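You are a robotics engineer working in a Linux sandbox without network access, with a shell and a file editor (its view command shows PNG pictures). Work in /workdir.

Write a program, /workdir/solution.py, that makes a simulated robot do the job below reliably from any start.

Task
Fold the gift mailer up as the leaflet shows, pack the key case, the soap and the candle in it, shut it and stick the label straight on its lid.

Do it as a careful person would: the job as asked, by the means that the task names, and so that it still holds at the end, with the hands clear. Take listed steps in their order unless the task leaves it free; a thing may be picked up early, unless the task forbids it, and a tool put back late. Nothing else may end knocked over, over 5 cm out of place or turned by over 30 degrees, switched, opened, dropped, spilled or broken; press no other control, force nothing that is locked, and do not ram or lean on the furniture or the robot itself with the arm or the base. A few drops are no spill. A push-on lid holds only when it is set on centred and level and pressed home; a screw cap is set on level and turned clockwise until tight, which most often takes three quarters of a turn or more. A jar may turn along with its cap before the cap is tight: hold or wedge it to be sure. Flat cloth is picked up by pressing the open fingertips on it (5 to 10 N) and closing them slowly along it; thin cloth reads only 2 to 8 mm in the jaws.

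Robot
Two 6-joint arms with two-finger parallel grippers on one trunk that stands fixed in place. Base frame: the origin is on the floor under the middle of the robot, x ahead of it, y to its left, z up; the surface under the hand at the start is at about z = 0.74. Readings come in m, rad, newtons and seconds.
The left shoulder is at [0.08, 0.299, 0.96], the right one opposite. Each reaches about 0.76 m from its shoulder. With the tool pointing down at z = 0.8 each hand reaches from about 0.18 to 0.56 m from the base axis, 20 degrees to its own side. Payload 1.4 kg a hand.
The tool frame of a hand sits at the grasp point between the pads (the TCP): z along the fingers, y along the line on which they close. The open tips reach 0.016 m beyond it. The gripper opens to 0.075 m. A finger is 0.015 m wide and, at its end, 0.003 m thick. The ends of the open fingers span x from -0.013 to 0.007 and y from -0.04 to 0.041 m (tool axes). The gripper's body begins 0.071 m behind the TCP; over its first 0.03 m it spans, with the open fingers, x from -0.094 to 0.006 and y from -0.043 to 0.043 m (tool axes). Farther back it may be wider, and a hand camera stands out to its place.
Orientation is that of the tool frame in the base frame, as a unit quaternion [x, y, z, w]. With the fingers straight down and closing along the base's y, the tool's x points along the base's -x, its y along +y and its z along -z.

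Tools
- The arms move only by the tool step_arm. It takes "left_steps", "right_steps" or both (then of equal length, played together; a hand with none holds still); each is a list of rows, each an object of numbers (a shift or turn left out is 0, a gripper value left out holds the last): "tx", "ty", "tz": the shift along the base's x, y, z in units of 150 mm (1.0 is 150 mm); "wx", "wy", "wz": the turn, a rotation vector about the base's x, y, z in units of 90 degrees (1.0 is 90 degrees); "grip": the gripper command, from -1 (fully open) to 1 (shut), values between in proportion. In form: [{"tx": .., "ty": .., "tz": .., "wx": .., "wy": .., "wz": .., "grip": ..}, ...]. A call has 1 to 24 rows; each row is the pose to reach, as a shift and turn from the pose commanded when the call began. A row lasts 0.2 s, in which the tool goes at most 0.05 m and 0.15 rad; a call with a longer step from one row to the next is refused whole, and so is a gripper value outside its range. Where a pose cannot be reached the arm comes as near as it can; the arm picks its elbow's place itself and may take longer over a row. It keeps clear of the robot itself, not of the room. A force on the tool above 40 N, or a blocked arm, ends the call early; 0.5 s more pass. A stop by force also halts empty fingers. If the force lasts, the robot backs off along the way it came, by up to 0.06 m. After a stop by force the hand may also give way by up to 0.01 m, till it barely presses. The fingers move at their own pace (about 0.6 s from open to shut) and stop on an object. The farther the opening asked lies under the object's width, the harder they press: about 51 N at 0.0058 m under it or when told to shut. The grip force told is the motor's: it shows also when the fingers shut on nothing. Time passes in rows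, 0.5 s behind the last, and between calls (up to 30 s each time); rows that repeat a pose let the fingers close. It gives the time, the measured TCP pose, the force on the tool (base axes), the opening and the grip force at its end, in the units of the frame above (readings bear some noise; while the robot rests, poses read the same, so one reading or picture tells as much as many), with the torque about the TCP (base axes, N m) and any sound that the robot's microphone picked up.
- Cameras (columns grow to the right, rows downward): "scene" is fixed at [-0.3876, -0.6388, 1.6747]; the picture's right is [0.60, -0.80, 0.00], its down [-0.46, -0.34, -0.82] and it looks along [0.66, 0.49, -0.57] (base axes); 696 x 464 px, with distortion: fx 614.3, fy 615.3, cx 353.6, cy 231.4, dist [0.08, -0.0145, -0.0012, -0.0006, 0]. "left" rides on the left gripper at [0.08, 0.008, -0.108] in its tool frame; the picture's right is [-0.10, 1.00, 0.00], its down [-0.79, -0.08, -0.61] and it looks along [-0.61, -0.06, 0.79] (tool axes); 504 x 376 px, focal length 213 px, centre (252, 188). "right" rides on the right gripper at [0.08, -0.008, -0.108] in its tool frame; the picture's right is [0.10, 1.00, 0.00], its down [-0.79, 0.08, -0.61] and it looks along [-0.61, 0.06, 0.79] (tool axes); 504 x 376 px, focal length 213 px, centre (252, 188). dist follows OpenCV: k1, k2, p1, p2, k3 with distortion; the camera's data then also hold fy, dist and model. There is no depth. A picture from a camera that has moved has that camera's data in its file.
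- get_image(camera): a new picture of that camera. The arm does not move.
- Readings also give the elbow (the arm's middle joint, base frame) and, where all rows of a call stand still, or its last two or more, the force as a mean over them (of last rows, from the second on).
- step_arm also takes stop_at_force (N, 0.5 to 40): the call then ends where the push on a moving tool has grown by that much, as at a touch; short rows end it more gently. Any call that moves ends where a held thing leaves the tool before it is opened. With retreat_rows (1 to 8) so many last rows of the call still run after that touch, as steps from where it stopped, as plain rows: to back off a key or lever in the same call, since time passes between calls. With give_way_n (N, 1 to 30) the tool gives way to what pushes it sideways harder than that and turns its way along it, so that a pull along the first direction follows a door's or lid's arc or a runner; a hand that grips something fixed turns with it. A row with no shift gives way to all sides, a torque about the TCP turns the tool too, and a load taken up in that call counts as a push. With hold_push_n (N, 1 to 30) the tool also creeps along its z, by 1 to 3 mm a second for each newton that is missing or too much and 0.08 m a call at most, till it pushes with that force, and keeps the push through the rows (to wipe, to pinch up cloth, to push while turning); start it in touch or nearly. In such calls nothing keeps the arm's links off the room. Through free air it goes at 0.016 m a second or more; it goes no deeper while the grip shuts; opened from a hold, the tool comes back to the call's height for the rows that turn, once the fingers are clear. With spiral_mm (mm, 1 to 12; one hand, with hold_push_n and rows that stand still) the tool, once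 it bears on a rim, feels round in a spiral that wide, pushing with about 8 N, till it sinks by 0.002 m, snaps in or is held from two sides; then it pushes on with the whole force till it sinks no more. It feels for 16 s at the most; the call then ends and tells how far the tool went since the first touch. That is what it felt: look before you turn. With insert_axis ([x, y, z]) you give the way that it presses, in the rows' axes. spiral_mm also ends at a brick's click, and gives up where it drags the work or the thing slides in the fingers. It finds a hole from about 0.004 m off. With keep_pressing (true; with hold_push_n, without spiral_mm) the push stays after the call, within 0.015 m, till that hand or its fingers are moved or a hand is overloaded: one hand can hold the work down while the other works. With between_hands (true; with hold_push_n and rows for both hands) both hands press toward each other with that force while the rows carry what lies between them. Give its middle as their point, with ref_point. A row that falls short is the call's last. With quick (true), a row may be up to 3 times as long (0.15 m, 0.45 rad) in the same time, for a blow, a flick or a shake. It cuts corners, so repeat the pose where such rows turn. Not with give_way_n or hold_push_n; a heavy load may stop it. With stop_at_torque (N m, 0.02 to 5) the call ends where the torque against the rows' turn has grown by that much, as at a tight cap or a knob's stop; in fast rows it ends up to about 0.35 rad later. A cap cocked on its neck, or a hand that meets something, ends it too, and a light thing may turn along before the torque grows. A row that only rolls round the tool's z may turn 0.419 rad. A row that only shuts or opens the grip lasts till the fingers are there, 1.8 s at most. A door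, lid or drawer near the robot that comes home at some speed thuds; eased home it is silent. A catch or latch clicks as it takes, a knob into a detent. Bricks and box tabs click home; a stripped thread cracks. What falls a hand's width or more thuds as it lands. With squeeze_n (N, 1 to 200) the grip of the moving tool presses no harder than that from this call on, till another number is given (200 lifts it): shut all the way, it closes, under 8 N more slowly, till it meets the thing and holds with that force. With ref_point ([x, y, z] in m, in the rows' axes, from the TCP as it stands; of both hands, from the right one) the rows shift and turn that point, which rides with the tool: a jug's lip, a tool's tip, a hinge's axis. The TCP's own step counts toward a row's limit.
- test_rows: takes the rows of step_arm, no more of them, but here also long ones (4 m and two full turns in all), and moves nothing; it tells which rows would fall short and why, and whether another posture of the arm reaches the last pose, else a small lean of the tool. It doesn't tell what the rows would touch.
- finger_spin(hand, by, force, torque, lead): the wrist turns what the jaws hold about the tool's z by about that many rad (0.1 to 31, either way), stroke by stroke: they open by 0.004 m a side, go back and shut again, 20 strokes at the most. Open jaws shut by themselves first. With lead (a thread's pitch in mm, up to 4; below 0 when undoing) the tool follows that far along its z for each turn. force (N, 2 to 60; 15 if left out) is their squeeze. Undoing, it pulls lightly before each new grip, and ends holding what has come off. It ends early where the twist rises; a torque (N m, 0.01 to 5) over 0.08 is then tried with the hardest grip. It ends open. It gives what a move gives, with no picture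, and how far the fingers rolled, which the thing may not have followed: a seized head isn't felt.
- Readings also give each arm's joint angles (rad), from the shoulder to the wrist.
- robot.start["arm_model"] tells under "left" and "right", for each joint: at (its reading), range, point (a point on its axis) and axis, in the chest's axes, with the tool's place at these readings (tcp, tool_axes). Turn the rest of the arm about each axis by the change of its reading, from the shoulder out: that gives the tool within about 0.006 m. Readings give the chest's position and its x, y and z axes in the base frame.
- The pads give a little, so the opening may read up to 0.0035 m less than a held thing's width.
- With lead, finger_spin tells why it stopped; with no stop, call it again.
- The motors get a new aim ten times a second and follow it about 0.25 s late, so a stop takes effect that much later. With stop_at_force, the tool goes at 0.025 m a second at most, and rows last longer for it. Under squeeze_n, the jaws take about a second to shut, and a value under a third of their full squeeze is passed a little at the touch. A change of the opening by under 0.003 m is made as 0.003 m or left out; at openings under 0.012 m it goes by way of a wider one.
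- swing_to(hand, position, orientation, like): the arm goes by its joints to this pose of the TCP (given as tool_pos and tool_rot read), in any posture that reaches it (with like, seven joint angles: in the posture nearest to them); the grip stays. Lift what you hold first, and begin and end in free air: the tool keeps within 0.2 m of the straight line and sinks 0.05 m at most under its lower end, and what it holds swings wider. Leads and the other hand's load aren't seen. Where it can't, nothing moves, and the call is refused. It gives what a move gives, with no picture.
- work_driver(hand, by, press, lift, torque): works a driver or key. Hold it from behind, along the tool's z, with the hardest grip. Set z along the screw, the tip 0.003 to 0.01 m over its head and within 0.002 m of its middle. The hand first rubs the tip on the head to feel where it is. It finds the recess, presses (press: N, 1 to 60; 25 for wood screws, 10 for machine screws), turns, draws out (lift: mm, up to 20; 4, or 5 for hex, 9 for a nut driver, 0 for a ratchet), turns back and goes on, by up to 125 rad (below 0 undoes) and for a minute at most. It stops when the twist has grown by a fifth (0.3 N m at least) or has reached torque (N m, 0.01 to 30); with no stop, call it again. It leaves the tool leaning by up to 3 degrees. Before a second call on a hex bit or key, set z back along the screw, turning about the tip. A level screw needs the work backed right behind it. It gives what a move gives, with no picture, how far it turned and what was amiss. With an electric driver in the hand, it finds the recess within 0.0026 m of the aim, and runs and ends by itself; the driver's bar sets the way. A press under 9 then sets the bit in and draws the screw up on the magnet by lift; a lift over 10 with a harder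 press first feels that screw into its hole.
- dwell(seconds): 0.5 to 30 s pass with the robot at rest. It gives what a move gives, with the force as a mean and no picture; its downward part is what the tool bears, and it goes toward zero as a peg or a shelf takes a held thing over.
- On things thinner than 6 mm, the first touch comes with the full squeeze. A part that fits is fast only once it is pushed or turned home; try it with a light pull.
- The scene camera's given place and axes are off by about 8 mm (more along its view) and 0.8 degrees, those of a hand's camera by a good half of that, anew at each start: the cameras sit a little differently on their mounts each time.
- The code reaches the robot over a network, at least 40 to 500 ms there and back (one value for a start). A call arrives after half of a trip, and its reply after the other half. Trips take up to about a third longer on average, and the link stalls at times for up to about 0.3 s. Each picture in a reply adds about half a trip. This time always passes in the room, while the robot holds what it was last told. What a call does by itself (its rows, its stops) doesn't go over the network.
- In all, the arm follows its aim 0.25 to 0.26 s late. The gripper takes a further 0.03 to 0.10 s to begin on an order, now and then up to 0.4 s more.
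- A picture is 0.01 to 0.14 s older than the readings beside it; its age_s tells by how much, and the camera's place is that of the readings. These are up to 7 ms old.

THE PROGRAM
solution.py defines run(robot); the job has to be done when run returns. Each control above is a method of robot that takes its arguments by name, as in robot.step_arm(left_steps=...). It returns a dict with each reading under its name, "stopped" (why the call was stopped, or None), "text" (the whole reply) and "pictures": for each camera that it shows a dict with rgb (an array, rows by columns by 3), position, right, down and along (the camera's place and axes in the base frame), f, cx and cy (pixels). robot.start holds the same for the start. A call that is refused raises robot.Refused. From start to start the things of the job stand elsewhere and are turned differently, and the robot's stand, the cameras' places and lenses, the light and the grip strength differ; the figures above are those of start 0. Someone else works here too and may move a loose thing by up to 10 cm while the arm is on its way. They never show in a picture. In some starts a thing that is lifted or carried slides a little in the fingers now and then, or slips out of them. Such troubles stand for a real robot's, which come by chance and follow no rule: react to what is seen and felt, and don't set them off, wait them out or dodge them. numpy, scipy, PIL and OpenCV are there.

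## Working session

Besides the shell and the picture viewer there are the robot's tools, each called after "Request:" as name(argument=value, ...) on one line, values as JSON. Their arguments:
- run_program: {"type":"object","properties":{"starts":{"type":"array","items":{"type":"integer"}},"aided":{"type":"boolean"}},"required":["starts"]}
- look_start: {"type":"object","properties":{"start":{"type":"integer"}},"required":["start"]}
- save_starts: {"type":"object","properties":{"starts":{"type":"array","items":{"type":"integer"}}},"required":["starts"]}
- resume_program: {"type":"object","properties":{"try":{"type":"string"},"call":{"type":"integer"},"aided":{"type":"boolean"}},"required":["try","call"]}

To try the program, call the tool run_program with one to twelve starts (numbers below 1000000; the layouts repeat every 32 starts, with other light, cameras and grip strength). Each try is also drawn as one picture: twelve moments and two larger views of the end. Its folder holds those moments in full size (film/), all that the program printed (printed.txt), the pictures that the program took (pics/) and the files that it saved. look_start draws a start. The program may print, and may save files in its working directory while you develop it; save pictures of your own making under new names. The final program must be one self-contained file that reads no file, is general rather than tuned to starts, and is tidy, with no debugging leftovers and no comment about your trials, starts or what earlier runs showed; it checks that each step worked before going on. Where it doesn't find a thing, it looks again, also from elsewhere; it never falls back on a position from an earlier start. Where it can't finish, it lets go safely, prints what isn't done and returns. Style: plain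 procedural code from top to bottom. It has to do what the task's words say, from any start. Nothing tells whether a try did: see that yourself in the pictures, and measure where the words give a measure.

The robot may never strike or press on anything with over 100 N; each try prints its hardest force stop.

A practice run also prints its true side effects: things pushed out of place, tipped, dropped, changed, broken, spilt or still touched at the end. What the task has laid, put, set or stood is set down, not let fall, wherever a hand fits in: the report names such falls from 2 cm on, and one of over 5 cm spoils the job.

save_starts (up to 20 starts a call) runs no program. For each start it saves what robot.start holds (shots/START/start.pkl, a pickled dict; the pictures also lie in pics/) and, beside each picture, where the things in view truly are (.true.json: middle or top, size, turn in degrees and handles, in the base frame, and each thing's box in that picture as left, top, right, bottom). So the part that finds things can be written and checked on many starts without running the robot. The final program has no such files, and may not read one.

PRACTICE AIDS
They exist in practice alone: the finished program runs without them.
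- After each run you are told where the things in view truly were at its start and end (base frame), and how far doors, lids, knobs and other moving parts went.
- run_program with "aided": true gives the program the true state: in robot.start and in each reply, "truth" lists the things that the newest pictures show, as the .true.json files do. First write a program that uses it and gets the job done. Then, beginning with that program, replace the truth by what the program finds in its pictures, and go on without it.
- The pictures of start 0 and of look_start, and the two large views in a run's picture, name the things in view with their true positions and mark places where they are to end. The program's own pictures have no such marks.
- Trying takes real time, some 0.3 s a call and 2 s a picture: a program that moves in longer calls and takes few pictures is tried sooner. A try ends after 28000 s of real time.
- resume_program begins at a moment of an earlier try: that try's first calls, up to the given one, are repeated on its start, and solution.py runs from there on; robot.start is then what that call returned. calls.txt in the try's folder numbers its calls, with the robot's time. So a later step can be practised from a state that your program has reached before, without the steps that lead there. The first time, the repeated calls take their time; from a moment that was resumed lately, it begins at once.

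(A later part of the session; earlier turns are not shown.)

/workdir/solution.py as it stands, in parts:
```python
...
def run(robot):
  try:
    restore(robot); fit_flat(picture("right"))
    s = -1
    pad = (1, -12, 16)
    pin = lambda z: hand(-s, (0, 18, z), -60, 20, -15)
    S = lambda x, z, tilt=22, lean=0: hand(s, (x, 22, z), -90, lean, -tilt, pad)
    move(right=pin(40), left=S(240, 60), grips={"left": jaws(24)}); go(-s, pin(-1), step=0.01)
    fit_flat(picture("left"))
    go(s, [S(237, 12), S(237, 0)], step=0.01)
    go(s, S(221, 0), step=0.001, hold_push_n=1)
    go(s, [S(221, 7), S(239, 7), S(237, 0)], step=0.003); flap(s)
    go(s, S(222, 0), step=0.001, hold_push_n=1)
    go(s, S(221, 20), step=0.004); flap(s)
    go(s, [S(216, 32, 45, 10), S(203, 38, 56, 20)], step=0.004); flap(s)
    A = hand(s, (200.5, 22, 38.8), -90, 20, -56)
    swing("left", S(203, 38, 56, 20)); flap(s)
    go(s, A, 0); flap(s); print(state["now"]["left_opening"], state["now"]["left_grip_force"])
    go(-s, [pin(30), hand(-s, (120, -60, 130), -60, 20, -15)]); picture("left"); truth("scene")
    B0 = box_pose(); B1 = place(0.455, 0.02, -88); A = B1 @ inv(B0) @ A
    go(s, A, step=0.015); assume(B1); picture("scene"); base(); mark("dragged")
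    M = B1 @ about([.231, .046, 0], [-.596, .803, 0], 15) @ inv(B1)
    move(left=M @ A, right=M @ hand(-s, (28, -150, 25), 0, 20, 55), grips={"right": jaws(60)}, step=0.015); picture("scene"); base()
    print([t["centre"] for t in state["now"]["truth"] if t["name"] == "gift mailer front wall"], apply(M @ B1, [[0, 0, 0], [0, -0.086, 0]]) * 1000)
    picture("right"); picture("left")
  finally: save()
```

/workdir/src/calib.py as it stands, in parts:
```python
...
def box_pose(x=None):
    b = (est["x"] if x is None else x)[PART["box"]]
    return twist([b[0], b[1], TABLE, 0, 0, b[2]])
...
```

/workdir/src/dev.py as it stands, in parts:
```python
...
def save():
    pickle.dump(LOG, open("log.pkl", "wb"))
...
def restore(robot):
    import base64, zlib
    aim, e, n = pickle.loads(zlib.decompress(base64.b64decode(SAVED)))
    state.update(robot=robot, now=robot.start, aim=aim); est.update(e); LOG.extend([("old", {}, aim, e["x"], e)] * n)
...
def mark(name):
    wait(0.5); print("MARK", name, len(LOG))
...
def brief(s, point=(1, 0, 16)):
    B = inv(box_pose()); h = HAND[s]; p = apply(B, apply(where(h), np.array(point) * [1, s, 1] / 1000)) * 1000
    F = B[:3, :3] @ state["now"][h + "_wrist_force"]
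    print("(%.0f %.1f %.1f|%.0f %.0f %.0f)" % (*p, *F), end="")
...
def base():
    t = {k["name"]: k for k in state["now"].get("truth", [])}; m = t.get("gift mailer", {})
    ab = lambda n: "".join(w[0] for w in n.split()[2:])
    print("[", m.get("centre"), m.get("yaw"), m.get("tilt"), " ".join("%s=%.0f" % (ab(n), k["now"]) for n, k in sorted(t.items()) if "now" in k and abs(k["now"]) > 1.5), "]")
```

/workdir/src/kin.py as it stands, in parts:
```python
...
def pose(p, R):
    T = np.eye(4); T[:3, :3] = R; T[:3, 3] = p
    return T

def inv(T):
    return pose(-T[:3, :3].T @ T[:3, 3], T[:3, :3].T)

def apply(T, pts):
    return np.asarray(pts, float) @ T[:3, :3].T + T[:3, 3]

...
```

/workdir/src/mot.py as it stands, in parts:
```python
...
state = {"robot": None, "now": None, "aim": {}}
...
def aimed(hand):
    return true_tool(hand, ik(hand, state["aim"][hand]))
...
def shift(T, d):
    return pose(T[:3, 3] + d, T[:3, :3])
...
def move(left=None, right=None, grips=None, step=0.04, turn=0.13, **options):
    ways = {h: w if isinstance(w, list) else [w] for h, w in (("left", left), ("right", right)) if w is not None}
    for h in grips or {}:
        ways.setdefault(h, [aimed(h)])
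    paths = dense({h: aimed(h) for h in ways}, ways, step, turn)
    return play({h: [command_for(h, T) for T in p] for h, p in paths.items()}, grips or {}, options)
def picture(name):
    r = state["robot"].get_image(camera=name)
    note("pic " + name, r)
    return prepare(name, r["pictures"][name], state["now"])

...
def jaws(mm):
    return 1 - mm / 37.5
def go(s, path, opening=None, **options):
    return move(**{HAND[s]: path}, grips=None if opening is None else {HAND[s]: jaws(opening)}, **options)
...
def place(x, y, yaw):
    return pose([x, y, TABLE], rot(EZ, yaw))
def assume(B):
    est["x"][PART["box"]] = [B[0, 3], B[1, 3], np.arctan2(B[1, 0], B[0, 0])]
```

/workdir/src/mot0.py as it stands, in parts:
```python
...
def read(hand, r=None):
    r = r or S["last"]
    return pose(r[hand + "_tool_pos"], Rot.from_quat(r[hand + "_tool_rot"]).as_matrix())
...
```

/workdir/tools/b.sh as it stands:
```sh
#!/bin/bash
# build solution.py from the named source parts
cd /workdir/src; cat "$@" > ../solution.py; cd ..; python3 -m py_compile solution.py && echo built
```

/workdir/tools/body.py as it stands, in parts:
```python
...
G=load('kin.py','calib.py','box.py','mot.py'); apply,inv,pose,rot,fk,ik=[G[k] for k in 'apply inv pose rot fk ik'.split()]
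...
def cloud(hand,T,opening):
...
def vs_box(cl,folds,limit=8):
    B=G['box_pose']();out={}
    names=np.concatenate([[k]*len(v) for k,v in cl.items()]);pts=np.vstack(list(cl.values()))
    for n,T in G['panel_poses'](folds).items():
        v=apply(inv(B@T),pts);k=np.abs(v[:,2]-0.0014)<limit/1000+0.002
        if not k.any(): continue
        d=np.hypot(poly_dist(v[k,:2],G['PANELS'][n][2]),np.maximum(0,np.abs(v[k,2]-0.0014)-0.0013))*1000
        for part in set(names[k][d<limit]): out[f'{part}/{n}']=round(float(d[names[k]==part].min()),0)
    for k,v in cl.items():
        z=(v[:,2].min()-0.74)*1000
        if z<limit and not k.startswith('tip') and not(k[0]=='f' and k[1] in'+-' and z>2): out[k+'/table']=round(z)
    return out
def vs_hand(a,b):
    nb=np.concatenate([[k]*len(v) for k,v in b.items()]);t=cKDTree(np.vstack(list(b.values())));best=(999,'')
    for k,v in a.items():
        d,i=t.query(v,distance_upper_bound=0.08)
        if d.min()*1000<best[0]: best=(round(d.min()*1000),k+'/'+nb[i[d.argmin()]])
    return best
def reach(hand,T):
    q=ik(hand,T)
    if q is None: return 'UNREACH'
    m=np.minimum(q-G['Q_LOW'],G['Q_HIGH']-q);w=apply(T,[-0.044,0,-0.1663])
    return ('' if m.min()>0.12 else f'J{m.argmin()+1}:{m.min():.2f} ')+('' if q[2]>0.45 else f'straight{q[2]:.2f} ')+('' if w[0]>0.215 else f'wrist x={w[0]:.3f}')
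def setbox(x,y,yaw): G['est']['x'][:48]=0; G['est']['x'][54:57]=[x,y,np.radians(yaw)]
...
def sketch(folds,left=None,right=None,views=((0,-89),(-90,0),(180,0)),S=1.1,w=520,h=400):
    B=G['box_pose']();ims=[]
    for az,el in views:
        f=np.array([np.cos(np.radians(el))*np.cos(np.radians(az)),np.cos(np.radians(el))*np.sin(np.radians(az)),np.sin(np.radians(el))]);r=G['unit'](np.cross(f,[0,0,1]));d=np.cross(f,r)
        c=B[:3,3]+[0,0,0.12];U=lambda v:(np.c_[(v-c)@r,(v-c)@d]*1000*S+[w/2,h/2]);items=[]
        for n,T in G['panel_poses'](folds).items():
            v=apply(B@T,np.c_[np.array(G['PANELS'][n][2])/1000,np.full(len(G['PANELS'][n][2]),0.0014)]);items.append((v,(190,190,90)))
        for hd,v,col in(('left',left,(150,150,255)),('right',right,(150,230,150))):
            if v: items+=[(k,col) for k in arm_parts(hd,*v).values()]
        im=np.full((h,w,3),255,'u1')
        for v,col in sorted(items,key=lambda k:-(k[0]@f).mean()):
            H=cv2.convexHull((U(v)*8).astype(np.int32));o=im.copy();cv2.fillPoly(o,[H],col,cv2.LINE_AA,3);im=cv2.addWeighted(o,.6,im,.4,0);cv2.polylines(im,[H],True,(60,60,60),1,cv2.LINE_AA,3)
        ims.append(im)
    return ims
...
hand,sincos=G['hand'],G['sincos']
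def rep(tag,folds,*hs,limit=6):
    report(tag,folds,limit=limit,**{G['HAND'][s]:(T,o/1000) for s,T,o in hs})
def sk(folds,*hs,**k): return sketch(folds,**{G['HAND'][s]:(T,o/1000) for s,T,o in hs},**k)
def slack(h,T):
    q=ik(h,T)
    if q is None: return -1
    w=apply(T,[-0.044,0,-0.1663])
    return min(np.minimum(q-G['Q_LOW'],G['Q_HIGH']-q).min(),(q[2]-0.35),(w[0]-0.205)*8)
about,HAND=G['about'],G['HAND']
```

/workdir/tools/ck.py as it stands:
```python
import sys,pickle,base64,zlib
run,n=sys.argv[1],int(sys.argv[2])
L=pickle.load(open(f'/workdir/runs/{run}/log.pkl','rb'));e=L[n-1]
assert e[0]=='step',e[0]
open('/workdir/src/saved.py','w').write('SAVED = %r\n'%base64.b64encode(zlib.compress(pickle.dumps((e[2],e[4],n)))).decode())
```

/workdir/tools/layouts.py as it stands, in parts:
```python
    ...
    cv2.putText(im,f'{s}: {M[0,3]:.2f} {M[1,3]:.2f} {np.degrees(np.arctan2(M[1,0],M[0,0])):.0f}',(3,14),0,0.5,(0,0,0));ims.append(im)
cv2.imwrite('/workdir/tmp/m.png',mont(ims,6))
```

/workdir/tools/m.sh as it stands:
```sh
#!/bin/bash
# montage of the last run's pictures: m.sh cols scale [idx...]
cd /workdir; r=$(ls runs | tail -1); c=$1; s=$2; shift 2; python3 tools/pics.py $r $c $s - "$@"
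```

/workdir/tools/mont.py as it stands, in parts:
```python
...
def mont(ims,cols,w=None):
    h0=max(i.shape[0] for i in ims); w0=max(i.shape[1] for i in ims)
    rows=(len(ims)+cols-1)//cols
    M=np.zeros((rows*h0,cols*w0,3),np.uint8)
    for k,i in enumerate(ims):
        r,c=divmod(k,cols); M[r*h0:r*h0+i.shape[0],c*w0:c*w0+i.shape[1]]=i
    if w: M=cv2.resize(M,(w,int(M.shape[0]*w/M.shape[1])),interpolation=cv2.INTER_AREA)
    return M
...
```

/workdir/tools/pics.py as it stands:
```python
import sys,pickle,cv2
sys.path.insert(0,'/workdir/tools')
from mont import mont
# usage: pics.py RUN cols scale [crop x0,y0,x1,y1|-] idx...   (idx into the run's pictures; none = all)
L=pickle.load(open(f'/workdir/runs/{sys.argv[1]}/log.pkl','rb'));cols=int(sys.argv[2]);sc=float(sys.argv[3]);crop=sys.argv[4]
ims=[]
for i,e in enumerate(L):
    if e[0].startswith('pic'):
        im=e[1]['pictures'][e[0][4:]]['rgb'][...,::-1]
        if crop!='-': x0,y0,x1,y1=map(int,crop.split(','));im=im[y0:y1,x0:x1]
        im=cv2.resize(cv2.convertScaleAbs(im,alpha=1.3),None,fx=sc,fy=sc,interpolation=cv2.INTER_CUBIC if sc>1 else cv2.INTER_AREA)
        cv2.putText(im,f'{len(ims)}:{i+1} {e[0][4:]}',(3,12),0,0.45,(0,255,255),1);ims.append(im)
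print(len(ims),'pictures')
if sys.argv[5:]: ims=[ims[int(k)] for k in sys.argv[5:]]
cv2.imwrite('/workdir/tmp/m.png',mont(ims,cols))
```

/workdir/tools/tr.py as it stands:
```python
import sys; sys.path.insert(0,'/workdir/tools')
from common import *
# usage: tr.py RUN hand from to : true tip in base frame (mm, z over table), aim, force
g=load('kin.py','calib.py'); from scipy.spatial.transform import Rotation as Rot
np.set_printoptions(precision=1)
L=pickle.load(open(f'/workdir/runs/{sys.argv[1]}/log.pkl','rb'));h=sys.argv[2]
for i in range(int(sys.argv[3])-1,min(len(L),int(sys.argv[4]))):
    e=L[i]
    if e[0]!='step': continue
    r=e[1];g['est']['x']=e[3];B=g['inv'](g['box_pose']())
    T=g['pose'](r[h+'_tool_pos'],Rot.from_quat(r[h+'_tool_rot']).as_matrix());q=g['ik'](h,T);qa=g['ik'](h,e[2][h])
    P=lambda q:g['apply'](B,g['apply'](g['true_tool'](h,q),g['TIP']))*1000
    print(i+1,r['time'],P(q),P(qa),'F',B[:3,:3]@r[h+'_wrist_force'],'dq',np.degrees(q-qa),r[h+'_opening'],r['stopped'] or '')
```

```bash
cd /workdir; cat > tmp/t.py <<'E'
import sys; sys.path.insert(0,'/workdir/tools')
from body import *
import itertools
s=1
def held(B,beta,f,cam,lean,X):
    G['assume'](B);T=hand(s,(X,-100.5,1.4),cam,lean,90 if cam==0 else -90)
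    return B@about([0,.0515,.0014],[-1,0,0],beta)@about([0,-.0515,.0014],[-1,0,0],f)@inv(B)@T
for b,f in((105,5),(105,25),(0,60),(0,107)):
 for cam,lean in((0,0),(0,25),(0,45),(180,-30)):
  print('b',b,'f',f,'cam',cam,'lean',lean)
  for yaw in(-120,-105,-90,-70):
    row=[]
    for yc in(-0.04,0.04):
      for xc in(.32,.35,.38,.41):
        B=G['place'](xc,yc,yaw)
        row.append(slack('right',held(B,b,f,cam,lean,35)))
    if max(row)>0.05: print('   ',yaw,' '.join('%.2f'%v if v>0 else '  - ' for v in row))
E
python3 tmp/t.py
```

```text
b 105 f 5 cam 0 lean 0
    -120 0.06   -    -    -    -    -    -    - 
b 105 f 5 cam 0 lean 25
    -120 0.60 0.53 0.45 0.34 0.67 0.59 0.49 0.35
    -105 0.36 0.26 0.12   -  0.39 0.25   -    - 
    -90 0.09   -    -    -    -    -    -    - 
b 105 f 5 cam 0 lean 45
    -120 0.78 0.77 0.77 0.76 0.89 0.87 0.85 0.84
    -105 0.71 0.69 0.59 0.48 0.77 0.75 0.75 0.62
    -90 0.39 0.27 0.11   -  0.53 0.39 0.16   - 
b 105 f 5 cam 180 lean -30
    -90 0.23 0.21 0.07   -  0.01 0.04 0.07   - 
b 105 f 25 cam 0 lean 0
b 105 f 25 cam 0 lean 25
    -120 0.22 0.10   -    -  0.36 0.21   -    - 
b 105 f 25 cam 0 lean 45
    -120 0.54 0.54 0.54 0.49 0.59 0.58 0.57 0.57
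    -105 0.28 0.14   -    -  0.53 0.38 0.14   - 
b 105 f 25 cam 180 lean -30
    -105 0.09 0.02   -    -    -    -    -    - 
b 0 f 60 cam 0 lean 0
    -120   -  0.04 0.28 0.52   -  0.04 0.28 0.50
    -105   -    -  0.13 0.37   -    -  0.13 0.37
    -90   -    -  0.06 0.30   -    -  0.06 0.30
    -70   -    -  0.12 0.36   -    -  0.12 0.36
b 0 f 60 cam 0 lean 25
    -120   -    -    -  0.19   -    -    -  0.19
    -105   -    -    -  0.19   -    -    -  0.19
    -90   -    -  0.06 0.30   -    -  0.06 0.30
    -70   -  0.09 0.33 0.46   -  0.09 0.33 0.57
b 0 f 60 cam 0 lean 45
    -105   -    -    -  0.16   -    -    -  0.16
    -90   -    -  0.15 0.29   -    -  0.15 0.39
    -70 0.11 0.25 0.37 0.45 0.11 0.35 0.48 0.60
b 0 f 60 cam 180 lean -30
    -90   -    -  0.05 0.10   -    -    -    - 
    -70 0.20 0.32 0.45 0.58 0.22 0.28 0.33 0.38
b 0 f 107 cam 0 lean 0
    -120 0.69 0.62 0.53 0.44 0.58 0.49 0.39 0.26
    -105 0.60 0.53 0.45 0.36 0.48 0.39 0.28 0.13
    -90 0.53 0.46 0.38 0.29 0.39 0.30 0.19 0.02
    -70 0.47 0.41 0.33 0.24 0.31 0.22 0.11   - 
b 0 f 107 cam 0 lean 25
    -120 0.75 0.90 1.02 1.08 0.75 0.99 1.14 1.09
    -105 0.89 1.01 0.97 0.89 0.90 1.05 0.97 0.88
    -90 0.91 0.83 0.74 0.65 0.92 0.83 0.74 0.64
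    -70 0.63 0.54 0.45 0.35 0.61 0.51 0.41 0.28
b 0 f 107 cam 0 lean 45
    -120 0.40 0.51 0.63 0.75 0.46 0.70 0.80 0.92
    -105 0.55 0.68 0.79 0.77 0.71 0.82 0.88 0.86
    -90 0.72 0.72 0.71 0.71 0.78 0.76 0.75 0.74
    -70 0.58 0.54 0.47 0.36 0.71 0.70 0.58 0.44
b 0 f 107 cam 180 lean -30
    -90 0.09 0.13 0.16 0.19   -    -    -    - 
    -70 0.52 0.55 0.51 0.40 0.29 0.33 0.37 0.40
```

```bash
cd /workdir; sed -i "s/B=G\['box_pose'\]();out={}/B=G['box_pose']()@TILT[0];out={}/; s/B=G\['box_pose'\]();ims=\[\]/B=G['box_pose']()@TILT[0];ims=[]/; s/^_c={}/_c={};TILT=[np.eye(4)]/" tools/body.py
cat > tmp/t.py <<'E'
import sys; sys.path.insert(0,'/workdir/tools')
from body import *
back=lambda b:about([0,.0515,.0014],[-1,0,0],b)
def held(M,f,depth=48):
    B=G['box_pose']();return B@M@about([0,-.0515,.0014],[-1,0,0],-f)@inv(B)@hand(1,(45,-51.5-depth,1.4),0,42,90)
def held(M,f,depth=48):
    B=G['box_pose']();return B@M@about([0,-.0515,.0014],[-1,0,0],f)@inv(B)@hand(1,(45,-51.5-depth,1.4),0,42,90)
ims=[]
for yc in(0,0.09):
  setbox(.39,yc,-72);B=G['box_pose']()
  M=TILT[0]=about([.231,.046,0],[-.596,.803,0],16)
  f={'left outer':8,'left top':13,'left inner':13}
  A=B@M@inv(B)@hand(-1,(200.5,22,38.8),-90,10,-56)
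  rep('over',f,(-1,A,2.6),(1,held(M,28),50))
  if yc==0: ims+=sk(f,(-1,A,2.6),(1,held(M,28),50))
  setbox(.39,yc,-105)
  for cam,lean,tilt in((-20,35,-10),(-50,25,-20)):
   pin=hand(-1,(-20,88,2.6),cam,lean,tilt)
   for b,f in((0,70),(30,45),(65,10)):
    M=TILT[0]=back(b);rep((b,f),{'back':b,'front':f},(-1,pin,0),(1,held(M,f),2.6),limit=12)
  if yc==0: ims+=sk({'back':b,'front':f},(-1,pin,0),(1,held(M,f),2.6))
  for b,f in((107,10),(0,107)):
    M=TILT[0]=back(b);rep((b,f),{'back':107,'front':f},(1,held(M,f),2.6),limit=12)
cv2.imwrite('tmp/m.png',mont(ims,3))
E
python3 tmp/t.py | sed 's/ [a-z]*[+-]\/front=[0-9]*//g'
```

```text
over: L[ f+/left inner=0 f-/left inner=0 tip+/left inner=0 tip-/left inner=0] R[J4:-0.00 ] gap 999 
(0, 70): L[ f+/back=6 f-/back=7 tip+/back=0 tip-/back=0] R[ f+/right front ear=12 f-/right front ear=12] gap 999 
(30, 45): L[ f+/back=6 f-/back=7 tip+/back=0 tip-/back=0] R[ f+/right front ear=12 f-/right front ear=12] gap 999 
(65, 10): L[ camera/left outer=0 f+/back=6 f-/back=7 tip+/back=0 tip-/back=0] R[ f+/right front ear=12 f-/right front ear=12] gap 69 j4/rail
(0, 70): L[ f+/back=7 f-/back=8 tip+/back=0 tip-/back=0] R[ f+/right front ear=12 f-/right front ear=12] gap 999 
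(30, 45): L[ f+/back=7 f-/back=8 tip+/back=0 tip-/back=0] R[ f+/right front ear=12 f-/right front ear=12] gap 999 
(65, 10): L[ camera/base=0 camera/front=0 camera/left front ear=0 camera/left outer=0 f+/back=7 f-/back=8 stalk/base=0 stalk/front=2 stalk/left front ear=2 stalk/left outer=0 tip+/back=0 tip-/back=0] R[ f+/right front ear=12 f-/right front ear=12] gap 70 j4/rail
(107, 10): R[ f+/right front ear=12 f-/right front ear=12]
(0, 107): R[ f+/lid=7 f+/right front ear=12 f+/tuck=7 f-/lid=0 f-/right front ear=12 f-/tuck=3 motor/lid=0 motor/right wing=0 motor/tuck=0 rail/lid=0 rail/right wing=0 rail/tuck=0]
over: L[ f+/left inner=0 f-/left inner=0 tip+/left inner=0 tip-/left inner=0] R[J4:0.09 ] gap 999 
(0, 70): L[ f+/back=6 f-/back=7 tip+/back=0 tip-/back=0] R[ f+/right front ear=12 f-/right front ear=12] gap 999 
(30, 45): L[ f+/back=6 f-/back=7 tip+/back=0 tip-/back=0] R[ f+/right front ear=12 f-/right front ear=12] gap 999 
(65, 10): L[ camera/left outer=0 f+/back=6 f-/back=7 tip+/back=0 tip-/back=0] R[ f+/right front ear=12 f-/right front ear=12] gap 65 fore/rail
(0, 70): L[ f+/back=7 f-/back=8 tip+/back=0 tip-/back=0] R[ f+/right front ear=12 f-/right front ear=12] gap 999 
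(30, 45): L[ f+/back=7 f-/back=8 tip+/back=0 tip-/back=0] R[ f+/right front ear=12 f-/right front ear=12] gap 999 
(65, 10): L[ camera/base=0 camera/front=0 camera/left front ear=0 camera/left outer=0 f+/back=7 f-/back=8 stalk/base=0 stalk/front=2 stalk/left front ear=2 stalk/left outer=0 tip+/back=0 tip-/back=0] R[ f+/right front ear=12 f-/right front ear=12] gap 65 fore/rail
(107, 10): R[ f+/right front ear=12 f-/right front ear=12]
(0, 107): R[ f+/lid=7 f+/right front ear=12 f+/tuck=7 f-/lid=0 f-/right front ear=12 f-/tuck=3 motor/lid=0 motor/right wing=0 motor/tuck=0 rail/lid=0 rail/right wing=0 rail/tuck=0]
```

View /workdir/tmp/m.png

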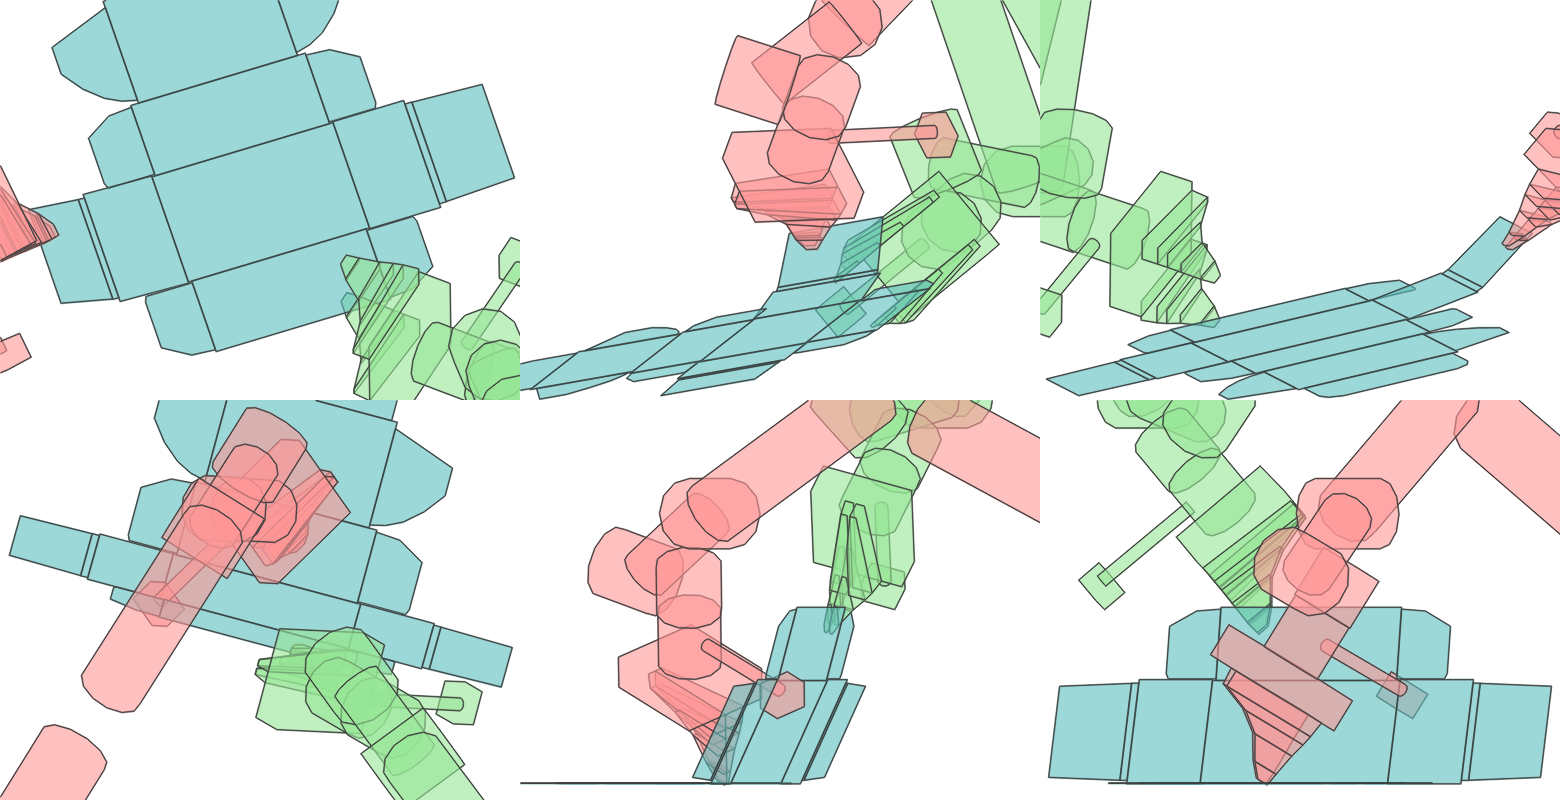

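```bash
cd /workdir; cat > tmp/t.py <<'E'
import sys; sys.path.insert(0,'/workdir/tools')
from body import *
back=lambda b:about([0,.0515,.0014],[-1,0,0],b)
def held(M,f,depth=48):
    B=G['box_pose']();return B@M@about([0,-.0515,.0014],[-1,0,0],f)@inv(B)@hand(1,(50,-51.5-depth,1.4),0,42,90)
for box in((.40,0.04,-78),(.40,0.0,-78),(.41,0.04,-82),(.40,0.1,-78)):
  setbox(*box);B=G['box_pose']()
  M=TILT[0]=about([.231,.046,0],[-.596,.803,0],16)
  A=B@M@inv(B)@hand(-1,(200.5,22,38.8),-90,10,-56)
  print(box,slack('left',A),slack('right',held(M,32)))
setbox(.39,0.03,-105)
for cam,lean,tilt in((0,35,-5),(10,35,0),(0,40,0)):
   pin=hand(-1,(-10,88,2.6),cam,lean,tilt)
   for b,f in((65,10),):
    M=TILT[0]=back(b);rep((b,f),{'back':b,'front':f},(-1,pin,0),(1,held(M,f),2.6),limit=25)
for b,f in((0,107),):
    M=TILT[0]=back(b);rep((b,f),{'back':92,'front':f},(1,held(M,f),2.6),limit=25)
E
python3 tmp/t.py | sed 's/ [a-z]*[+-]\/\(front\|back\|right front ear\)=[0-9]*//g'
```

```text
(0.4, 0.04, -78) 0.8052706134830799 0.1384623584722311
(0.4, 0.0, -78) 0.825808106412706 0.08694863333360603
(0.41, 0.04, -82) 0.7316239249580923 0.12322815753849148
(0.4, 0.1, -78) 0.6475904256098639 0.2153807606112219
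(65, 10): L[ rail/base=24] R[] gap 58 rail/tip-
(65, 10): L[] R[] gap 47 rail/tip-
(65, 10): L[ rail/base=16] R[] gap 52 rail/tip-
(0, 107): R[ j5/tuck=0 motor/lid=22 motor/right wing=18 rail/lid=0 rail/right wing=7 rail/tuck=0]
```

```bash
cd /workdir; cat > src/p1.py <<'E'
def run(robot):
  try:
    restore(robot)
    back = lambda b: about([0, .0515, .0014], [-1, 0, 0], b)
    def held(M, f, B=None):
        B0 = box_pose()
        return (B0 if B is None else B) @ M @ about([0, -.0515, .0014], [-1, 0, 0], f) @ inv(B0) @ hand(1, (50, -99.5, 1.4), 0, 42, 90)
    A = hand(-1, (200.5, 22, 38.8), -90, 20, -56)
    B0 = box_pose(); B1 = place(0.40, 0.04, -78); A = B1 @ inv(B0) @ A
    go(-1, A, step=0.015); assume(B1); base()
    M = about([.231, .046, 0], [-.596, .803, 0], 16)
    G = held(M, 32) @ pose([0, 0.012, 0], np.eye(3)); back_off = pose([0, 0, -0.045], np.eye(3))
    move(left=B1 @ M @ inv(B1) @ A, right=G @ back_off, grips={"right": jaws(50)}, step=0.015); base(); picture("right")
    go(1, G, step=0.01); picture("right")
    go(1, held(M, 32), 0); base(); print(state["now"]["right_opening"]); picture("right")
    A = aimed("left"); go(-1, A, 30); go(-1, [A @ back_off, shift(A @ back_off, [0, 0, 0.03])]); base()
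    B2 = place(0.39, 0.03, -105)
    go(1, [held(M, 45), held(np.eye(4), 70, place(0.395, 0.035, -90)), held(np.eye(4), 70, B2)], step=0.015, turn=0.08); assume(B2); picture("scene"); base()
    pin = lambda z: hand(-1, (-5, 88, z), 0, 35, -5)
    go(-1, [pin(100), pin(20)], 0); picture("left"); go(-1, pin(-4), step=0.006); brief(-1); mark("pinned")
    for b, f in ((15, 58), (30, 45), (48, 27), (65, 10)):
        go(1, held(back(b), f), step=0.008); brief(1); brief(-1); base()
    picture("scene")
    go(-1, [pin(15), shift(pin(60), B2[:3, :3] @ [-0.12, 0, 0]), hand(-1, (280, 100, 150), 0, 35, -5)]); base()
    for b, f in ((85, 8), (106, 6), (90, 10)):
        go(1, held(back(b), f), step=0.008); brief(1); base()
    picture("scene")
    go(1, [held(back(b), f) for b, f in ((60, 20), (30, 45), (0, 70))], step=0.01); base()
    for f in (90, 105, 90):
        go(1, held(np.eye(4), f), step=0.008, turn=0.06); brief(1); base()
    go(1, held(np.eye(4), 90), 30); picture("scene"); base()
  finally: save()
E
grep -n "" runs/027_start9/calls.txt | sed -n 46,54p; python3 tools/ck.py 027_start9 49; tools/b.sh kin.py calib.py box.py mot.py dev.py saved.py p1.py
```

```text
46:46 67.4 s step_arm
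47:47 68.3 s swing_to
48:48 69.2 s step_arm
49:49 71.1 s step_arm
50:50 71.2 s get_image
51:51 71.5 s get_image
52:52 73.5 s step_arm
53:53 73.7 s get_image
54:54 75.0 s dwell
built
```

Request:
resume_program(try="027_start9", call=49, aided=true)

```text
start 9: the program crashed; ended at 100 s after 20 calls; force stops 0; side effects: gift box back is still touched; picture: runs/028_start9/film.png
truly, at the start (base frame, m): gift mailer middle [0.353, 0.012, 0.741], turned -91.0 degrees; key case middle [0.653, 0.314, 0.748], turned 112.0 degrees; gift mailer inside top [0.357, 0.012, 0.743], turned -91.0 degrees; soap middle [0.425, 0.365, 0.748], turned 13.0 degrees; candle middle [0.485, 0.252, 0.749], turned -59.0 degrees; label middle [0.29, -0.354, 0.815], turned -105.0 degrees; label feeder middle [0.327, -0.364, 0.777], turned -105.0 degrees; gift mailer left inner wall middle [0.359, 0.21, 0.741], turned to -0.0 degrees (shut 90.0, open 0.0); gift mailer left wall top middle [0.358, 0.173, 0.741], turned to -0.0 degrees (shut 90.0, open 0.0); gift mailer left outer wall middle [0.357, 0.135, 0.741], turned to -0.0 degrees (shut 90.0, open 0.0); gift mailer left front ear middle [0.272, 0.122, 0.741], turned to -0.0 degrees (shut 90.0, open 0.0); gift mailer left back ear middle [0.441, 0.118, 0.741], turned to 0.0 degrees (shut 90.0, open 0.0); gift mailer front wall middle [0.268, 0.014, 0.741], turned to 0.0 degrees (shut 90.0, open 0.0); gift mailer left lid wing middle [0.526, 0.11, 0.741], turned to 0.0 degrees (shut 90.0, open 0.0); gift mailer back wall middle [0.44, 0.01, 0.741], turned to -0.0 degrees (shut 90.0, open 0.0); gift mailer right inner wall middle [0.348, -0.186, 0.741], turned to -0.0 degrees (shut 90.0, open 0.0)
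truly, at the end (base frame, m): gift mailer middle [0.41, 0.012, 0.742], turned -79.0 degrees; key case middle [0.653, 0.314, 0.748], turned 112.0 degrees; gift mailer inside top [0.414, 0.013, 0.743], turned -79.0 degrees; soap middle [0.425, 0.365, 0.748], turned 13.0 degrees; candle middle [0.485, 0.252, 0.749], turned -59.0 degrees; label middle [0.29, -0.354, 0.815], turned -105.0 degrees; gift mailer back wall middle [0.495, 0.029, 0.741], turned to 0.2 degrees (shut 90.0, open 0.0); gift mailer right back ear middle [0.515, -0.077, 0.742], turned to 0.7 degrees (shut 90.0, open 0.0); gift mailer lid middle [0.578, 0.046, 0.742], turned to 0.5 degrees (shut 90.0, open 0.0); gift mailer left back ear middle [0.472, 0.135, 0.741], turned to 0.0 degrees (shut 90.0, open 0.0); gift mailer right outer wall middle [0.435, -0.108, 0.742], turned to 0.1 degrees (shut 90.0, open 0.0); gift mailer right lid wing middle [0.597, -0.054, 0.742], turned to 1.0 degrees (shut 90.0, open 0.0); gift mailer left outer wall middle [0.386, 0.133, 0.742], turned to 0.2 degrees (shut 90.0, open 0.0); gift mailer front wall middle [0.326, -0.005, 0.742], turned to -0.4 degrees (shut 90.0, open 0.0); gift mailer left lid wing middle [0.557, 0.146, 0.742], turned to -0.0 degrees (shut 90.0, open 0.0); gift mailer right wall top middle [0.442, -0.145, 0.742], turned to 0.9 degrees (shut 90.0, open 0.0)
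truly, parts that move: gift mailer left inner wall turns from 90 (shut) to 0 (open) degrees: -0 at the start, -0 to 13.4 on the way, 0.2 at the end; gift mailer left wall top turns from 90 (shut) to 0 (open) degrees: -0 at the start, -0 to 13.6 on the way, 0.1 at the end; gift mailer left outer wall turns from 90 (shut) to 0 (open) degrees: -0 at the start, -0 to 12.6 on the way, 0.2 at the end; gift mailer left front ear turns from 90 (shut) to 0 (open) degrees: -0 at the start, -0.1 to -0 on the way, -0.1 at the end; gift mailer left back ear turns from 90 (shut) to 0 (open) degrees: 0 at the start, -0.1 to 0 on the way, 0 at the end; gift mailer front wall turns from 90 (shut) to 0 (open) degrees: 0 at the start, -1.5 to 0.1 on the way, -0.4 at the end; gift mailer left lid wing turns from 90 (shut) to 0 (open) degrees: 0 at the start, 0 to 0 on the way, -0 at the end; gift mailer back wall turns from 90 (shut) to 0 (open) degrees: -0 at the start, -0.5 to 0.2 on the way, 0.2 at the end
[ [0.389, 0.036, 0.742] -79.0 1 liw=12 low=8 lwt=12 ]
JOINT LIMIT right [0.56, 0.4, 3.06, -1.5, 1.03, -1.02]
[ [0.4, 0.037, 0.797] -79.0 16 liw=12 low=10 lwt=12 ]
[ [0.4, 0.039, 0.793] -79.0 17 liw=10 low=11 lwt=11 row=4 ]
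0.0
[ [0.41, 0.012, 0.742] -79.0 0  ]
[ [0.41, 0.012, 0.742] -79.0 0  ]
(7 86.9 4.2|-2 1 9)MARK pinned 64
(49 -62.0 72.6|0 -1 -0)(7 87.0 4.2|-2 -1 10)[ [0.41, 0.012, 0.742] -79.0 0  ]
(50 -50.8 98.4|1 0 -1)(7 87.0 4.2|-2 -0 10)[ [0.41, 0.012, 0.742] -79.0 0  ]
(49 -31.1 123.5|0 -0 -1)(7 87.0 4.2|-3 -0 9)[ [0.41, 0.012, 0.742] -79.0 0  ]
(50 -4.3 140.6|2 -3 -1)(7 87.0 4.2|-2 0 10)[ [0.41, 0.012, 0.742] -79.0 0  ]
JOINT LIMIT left [0.12, 1.23, 0.45, 1.68, 1.0, -1.76]
Traceback (most recent call last):
  File "solution.py", line 472, in run
    go(-1, [pin(15), shift(pin(60), B2[:3, :3] @ [-0.12, 0, 0]), hand(-1, (280, 100, 150), 0, 35, -5)]); base()
    ~~^^^^^^^^^^^^^^^^^^^^^^^^^^^^^^^^^^^^^^^^^^^^^^^^^^^^^^^^^^^^^^^^^^^^^^^^^^^^^^^^^^^^^^^^^^^^^^^^^
  File "solution.py", line 372, in go
    return move(**{HAND[s]: path}, grips=None if opening is None else {HAND[s]: jaws(opening)}, **options)
  File "solution.py", line 340, in move
    return play({h: [command_for(h, T) for T in p] for h, p in paths.items()}, grips or {}, options)
                     ~~~~~~~~~~~^^^^^^
  File "solution.py", line 312, in command_for
    if q is None: raise RuntimeError(f"{hand} hand cannot reach {np.round(tip(T), 3)}")
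                  ^^^^^^^^^^^^^^^^^^^^^^^^^^^^^^^^^^^^^^^^^^^^^^^^^^^^^^^^^^^^^^^^^^^^^
RuntimeError: left hand cannot reach [0.5 0.2 0.9]
```

```bash
cd /workdir; tools/m.sh 3 1.0 0 1 2; python3 tools/tr.py 028_start9 right 50 58;  python3 tools/tr.py 028_start9 left 48 52
```

```text
6 pictures
50 72.3 [120.4 -58.4 131.1] [120. -60. 130.] F [-0.5  0.5  0.1] dq [-0.2 -0.3  0.1 -0.3 -0.  -0.1] 0.0 
51 76.1 [  92.4 -113.1   96.8] [  93.5 -113.    96.7] F [ 0.7 -1.   3.3] dq [ 0.5 -0.4 -0.1  0.6  0.5  0.2] 0.0502 
53 78.0 [ 61.5 -89.9  80.8] [ 60.9 -90.5  79.8] F [ 0.6 -1.  -0.7] dq [-0.3 -0.3 -0.   0.3 -0.4 -0.3] 0.0502 
55 79.7 [ 64.1 -82.6  88.4] [ 63.  -82.5  88.6] F [-0.7 -1.1 -2.2] dq [-0.2  0.5  0.2 -0.9 -0.1 -0. ] 0.0 
57 81.1 [ 64.1 -82.6  88.4] [ 63.  -82.5  88.6] F [-0.6 -0.9 -2. ] dq [-0.2  0.5  0.2 -0.9 -0.1 -0. ] 0.0 
58 82.4 [ 64.1 -82.6  88.5] [ 63.  -82.5  88.6] F [-0.2 -0.8 -1.4] dq [-0.2  0.4  0.2 -0.9 -0.1 -0. ] 0.0 
50 72.3 [-233.2   11.9   38.9] [-236.1   13.3   38.8] F [0.3 1.1 0.1] dq [ 0.2  0.4 -0.  -0.1 -0.9 -0.2] 0.002 
51 76.1 [-180.3   36.8  136.9] [-180.7   36.7  136.8] F [-0.2  0.6 -1. ] dq [-0.1 -0.   0.2 -0.5 -0.5 -0.3] 0.002 
```

View /workdir/tmp/m.png

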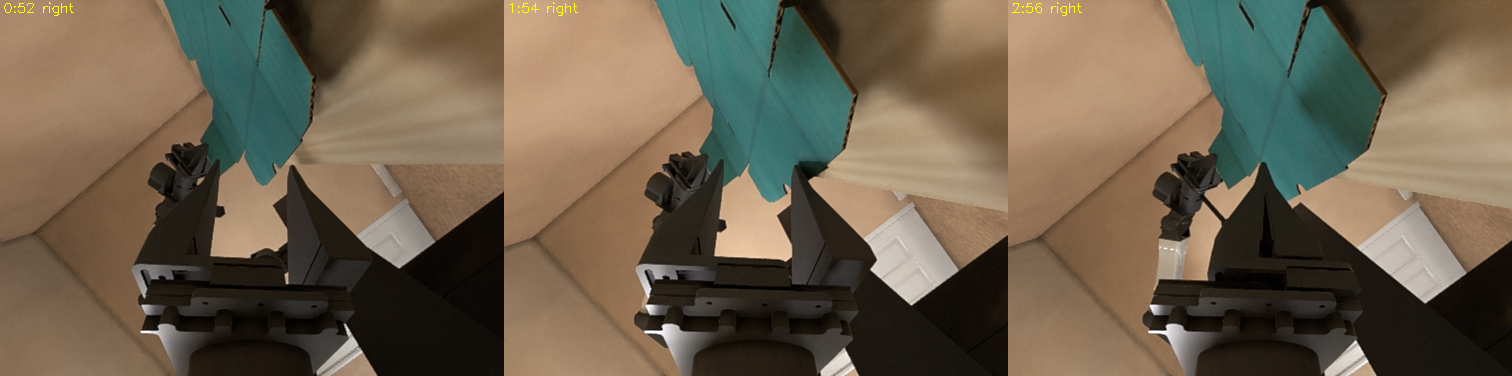

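```bash
cd /workdir; cat > tools/dry.py <<'E'
import sys; sys.path.insert(0,'/workdir/tools')
import body, numpy as np, inspect, io, contextlib
from scipy.spatial.transform import Rotation as Rot
g={};exec(compile(open('/workdir/solution.py').read(),'solution.py','exec'),g)
op={'left':0.0,'right':0.0};out=[]
def now():
    r={'stopped':None,'text':'','truth':[],'time':0}
    for h,T in g['state']['aim'].items():
        r.update({h+'_tool_pos':T[:3,3],h+'_tool_rot':Rot.from_matrix(T[:3,:3]).as_quat(),h+'_opening':max(op[h],0.002),h+'_wrist_force':np.zeros(3),h+'_moment':np.zeros(3),h+'_grip_force':0})
    return r
def line(): return [f.lineno for f in inspect.stack() if f.filename=='solution.py'][-1]
def play(paths,grips,options):
    for h,v in grips.items(): op[h]=(1-v)*0.0375
    for h,p in paths.items():
        sl=[body.slack(h,T) for T in p];k=int(np.argmin(sl))
        if sl[k]<0.1: out.append(f'line {line()} {h} slack {sl[k]:.2f} row {k+1}/{len(p)} {body.reach(h,p[k])}')
    n=len(next(iter(paths.values())));best=(999,)
    for i in sorted({*range(0,n,4),n-1}):
        T={h:paths[h][i] if h in paths else g['state']['aim'][h] for h in op}
        if np.linalg.norm(T['left'][:3,3]-T['right'][:3,3])<0.3: best=min(best,body.vs_hand(*[body.cloud(h,g['true_tool'](h,g['ik'](h,T[h])),round(op[h],2)) for h in op]))
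    if best[0]<25: out.append(f'line {line()} hands {best}')
    for h,p in paths.items(): g['state']['aim'][h]=p[-1]
    g['state']['now']=now();return g['state']['now']
class R:
    start=None
    def dwell(s,**k): return now()
    def swing_to(s,**k): return now()
g.update(play=play)
for n in 'picture fit_flat truth save note look'.split(): g[n]=lambda *a,**k:None
r0=g['restore']
def restore(robot): r0(robot); g['state']['now']=now()
g['restore']=restore
try:
    with contextlib.redirect_stdout(io.StringIO()): g['run'](R())
except Exception as e:
    import traceback;out.append('line %s %r'%([f.lineno for f in traceback.extract_tb(e.__traceback__) if f.filename=='solution.py'][:1],e))
src=open('/workdir/solution.py').read().split('\n')
for o in out:
    print(o)
    try: print('      ',src[int(o.split()[1].strip('[]'))-1].strip()[:110])
    except Exception: pass
print('dry done')
E
python3 - <<'E'
s=open('/workdir/src/p1.py').read()
s=s.replace("M = about([.231, .046, 0], [-.596, .803, 0], 16)","M = about([.055, .283, 0], [-1, 0, 0], 27) @ about([.231, 0, 0], [0, 1, 0], 4); M[2, 3] -= apply(M, [.055, .283, 0])[2]")
s=s.replace("held(M, 32) @ pose([0, 0.012, 0]","held(M, 13) @ pose([0, 0.008, 0]").replace("held(M, 32)","held(M, 11)").replace("jaws(50)","jaws(60)")
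s=s.replace("[held(M, 45), held(np.eye(4), 70, place","[held(about([.055, .283, 0], [-1, 0, 0], 6), 55), held(np.eye(4), 70, place")
s=s.replace("place(0.40, 0.04, -78)","place(0.39, 0.04, -85)")
s=s.replace("shift(pin(60), B2[:3, :3] @ [-0.12, 0, 0]), hand(-1, (280, 100, 150), 0, 35, -5)","hand(-1, (100, 95, 50), 0, 35, -5), hand(-1, (290, 70, 60), 0, 35, 5), hand(-1, (300, -30, 130), -30, 25, 10)")
open('/workdir/src/p1.py','w').write(s)
E
tools/b.sh kin.py calib.py box.py mot.py dev.py saved.py p1.py; python3 tools/dry.py
```

```text
built
line 461 right slack -0.05 row 13/13 wrist x=0.199
       move(left=B1 @ M @ inv(B1) @ A, right=G @ back_off, grips={"right": jaws(60)}, step=0.015); base(); picture("r
line 462 right slack -0.01 row 1/5 wrist x=0.204
       go(1, G, step=0.01); picture("right")
line 464 left slack 0.04 row 3/3 J4:0.04 
       A = aimed("left"); go(-1, A, 30); go(-1, [A @ back_off, shift(A @ back_off, [0, 0, 0.03])]); base()
line 468 left slack 0.07 row 1/19 J4:0.07 
       go(-1, [pin(100), pin(20)], 0); picture("left"); go(-1, pin(-4), step=0.006); brief(-1); mark("pinned")
line 472 left slack 0.01 row 9/14 J6:0.01 
       go(-1, [pin(15), hand(-1, (100, 95, 50), 0, 35, -5), hand(-1, (290, 70, 60), 0, 35, 5), hand(-1, (300, -30, 13
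dry done
```

```bash
cd /workdir; sed -i 's/    restore(robot)$/    restore(robot); globals()["CHECK"] = True/' src/p1.py; tools/b.sh kin.py calib.py box.py mot.py dev.py saved.py p1.py
```

```text
built
```

Request:
resume_program(try="027_start9", call=49, aided=true)

```text
start 9: the program ran to its end; ended at 125 s after 53 calls; force stops 0; side effects: none; picture: runs/029_start9/film.png
truly, at the start (base frame, m): gift mailer middle [0.353, 0.012, 0.741], turned -91.0 degrees; key case middle [0.653, 0.314, 0.748], turned 112.0 degrees; gift mailer inside top [0.357, 0.012, 0.743], turned -91.0 degrees; soap middle [0.425, 0.365, 0.748], turned 13.0 degrees; candle middle [0.485, 0.252, 0.749], turned -59.0 degrees; label middle [0.29, -0.354, 0.815], turned -105.0 degrees; label feeder middle [0.327, -0.364, 0.777], turned -105.0 degrees; gift mailer left inner wall middle [0.359, 0.21, 0.741], turned to -0.0 degrees (shut 90.0, open 0.0); gift mailer left wall top middle [0.358, 0.173, 0.741], turned to -0.0 degrees (shut 90.0, open 0.0); gift mailer left outer wall middle [0.357, 0.135, 0.741], turned to -0.0 degrees (shut 90.0, open 0.0); gift mailer left front ear middle [0.272, 0.122, 0.741], turned to -0.0 degrees (shut 90.0, open 0.0); gift mailer left back ear middle [0.441, 0.118, 0.741], turned to 0.0 degrees (shut 90.0, open 0.0); gift mailer front wall middle [0.268, 0.014, 0.741], turned to 0.0 degrees (shut 90.0, open 0.0); gift mailer left lid wing middle [0.526, 0.11, 0.741], turned to 0.0 degrees (shut 90.0, open 0.0); gift mailer back wall middle [0.44, 0.01, 0.741], turned to -0.0 degrees (shut 90.0, open 0.0); gift mailer right inner wall middle [0.348, -0.186, 0.741], turned to -0.0 degrees (shut 90.0, open 0.0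)
truly, at the end (base frame, m): gift mailer middle [0.406, 0.056, 0.742], turned -91.0 degrees; key case middle [0.653, 0.314, 0.748], turned 112.0 degrees; gift mailer inside top [0.41, 0.056, 0.743], turned -91.0 degrees; soap middle [0.425, 0.365, 0.748], turned 13.0 degrees; candle middle [0.485, 0.252, 0.749], turned -59.0 degrees; label middle [0.29, -0.354, 0.815], turned -105.0 degrees; gift mailer right front ear middle [0.319, -0.05, 0.742], turned to 1.3 degrees (shut 90.0, open 0.0); gift mailer front wall middle [0.321, 0.058, 0.742], turned to 0.2 degrees (shut 90.0, open 0.0); gift mailer right outer wall middle [0.403, -0.067, 0.742], turned to 0.6 degrees (shut 90.0, open 0.0); gift mailer right wall top middle [0.402, -0.105, 0.742], turned to 0.4 degrees (shut 90.0, open 0.0); gift mailer right inner wall middle [0.402, -0.142, 0.743], turned to 0.5 degrees (shut 90.0, open 0.0); gift mailer left inner wall middle [0.411, 0.253, 0.743], turned to 0.9 degrees (shut 90.0, open 0.0); gift mailer right back ear middle [0.488, -0.054, 0.742], turned to 1.4 degrees (shut 90.0, open 0.0); gift mailer left wall top middle [0.41, 0.217, 0.742], turned to 0.8 degrees (shut 90.0, open 0.0); gift mailer left front ear middle [0.324, 0.165, 0.742], turned to 0.3 degrees (shut 90.0, open 0.0); gift mailer back wall middle [0.492, 0.054, 0.742], turned to -0.1 degrees (shut 90.0, open 0.0)
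truly, parts that move: gift mailer left inner wall turns from 90 (shut) to 0 (open) degrees: -0 at the start, -0 to 13.1 on the way, 0.9 at the end; gift mailer left wall top turns from 90 (shut) to 0 (open) degrees: -0 at the start, -0 to 13 on the way, 0.8 at the end; gift mailer left outer wall turns from 90 (shut) to 0 (open) degrees: -0 at the start, -0.2 to 8.2 on the way, -0.2 at the end; gift mailer left front ear turns from 90 (shut) to 0 (open) degrees: -0 at the start, -0 to 0.3 on the way, 0.3 at the end; gift mailer left back ear turns from 90 (shut) to 0 (open) degrees: 0 at the start, 0 to 0 on the way, 0 at the end; gift mailer front wall turns from 90 (shut) to 0 (open) degrees: 0 at the start, 0 to 0.2 on the way, 0.2 at the end; gift mailer left lid wing turns from 90 (shut) to 0 (open) degrees: 0 at the start, 0 to 0 on the way, 0 at the end; gift mailer back wall turns from 90 (shut) to 0 (open) degrees: -0 at the start, -0.7 to -0 on the way, -0.1 at the end
[ [0.38, 0.037, 0.742] -86.0 1 liw=13 low=8 lwt=12 ]
[ [0.412, 0.051, 0.848] -92.0 30 liw=8 low=6 lwt=8 ]
[ [0.412, 0.051, 0.848] -92.0 30 liw=8 low=6 lwt=8 ]
0.0
[ [0.409, 0.057, 0.746] -92.0 2 low=3 lwt=2 ]
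[ [0.409, 0.057, 0.746] -92.0 2 low=3 ]
(7 86.8 4.0|-1 -5 10)MARK pinned 73
(50 -62.0 73.5|-1 -1 -2)(7 87.0 4.3|-2 -4 8)[ [0.409, 0.057, 0.742] -92.0 0  ]
(50 -50.1 98.5|0 -1 -2)(7 87.0 4.3|-2 -3 9)[ [0.409, 0.057, 0.742] -92.0 0  ]
(48 -30.5 123.7|1 -1 -0)(7 87.0 4.3|-3 -3 9)[ [0.409, 0.057, 0.742] -92.0 0  ]
(50 -4.3 140.7|2 -3 -1)(7 87.0 4.3|-2 -2 9)[ [0.409, 0.057, 0.742] -92.0 0  ]
[ [0.406, 0.056, 0.742] -91.0 0  ]
(51 45.4 152.9|-0 -1 -0)[ [0.406, 0.056, 0.742] -91.0 0  ]
(51 96.3 144.6|2 -5 -1)[ [0.406, 0.056, 0.742] -91.0 0  ]
(49 59.0 151.7|-2 4 1)[ [0.406, 0.056, 0.742] -91.0 0  ]
[ [0.406, 0.056, 0.742] -91.0 0  ]
(50 -50.9 49.4|1 -1 1)[ [0.406, 0.056, 0.742] -91.0 0  ]
(49 -39.1 47.6|1 -1 1)[ [0.406, 0.056, 0.742] -91.0 0  ]
(50 -51.0 49.9|-2 1 -1)[ [0.406, 0.056, 0.742] -91.0 0  ]
[ [0.406, 0.056, 0.742] -91.0 0  ]
```

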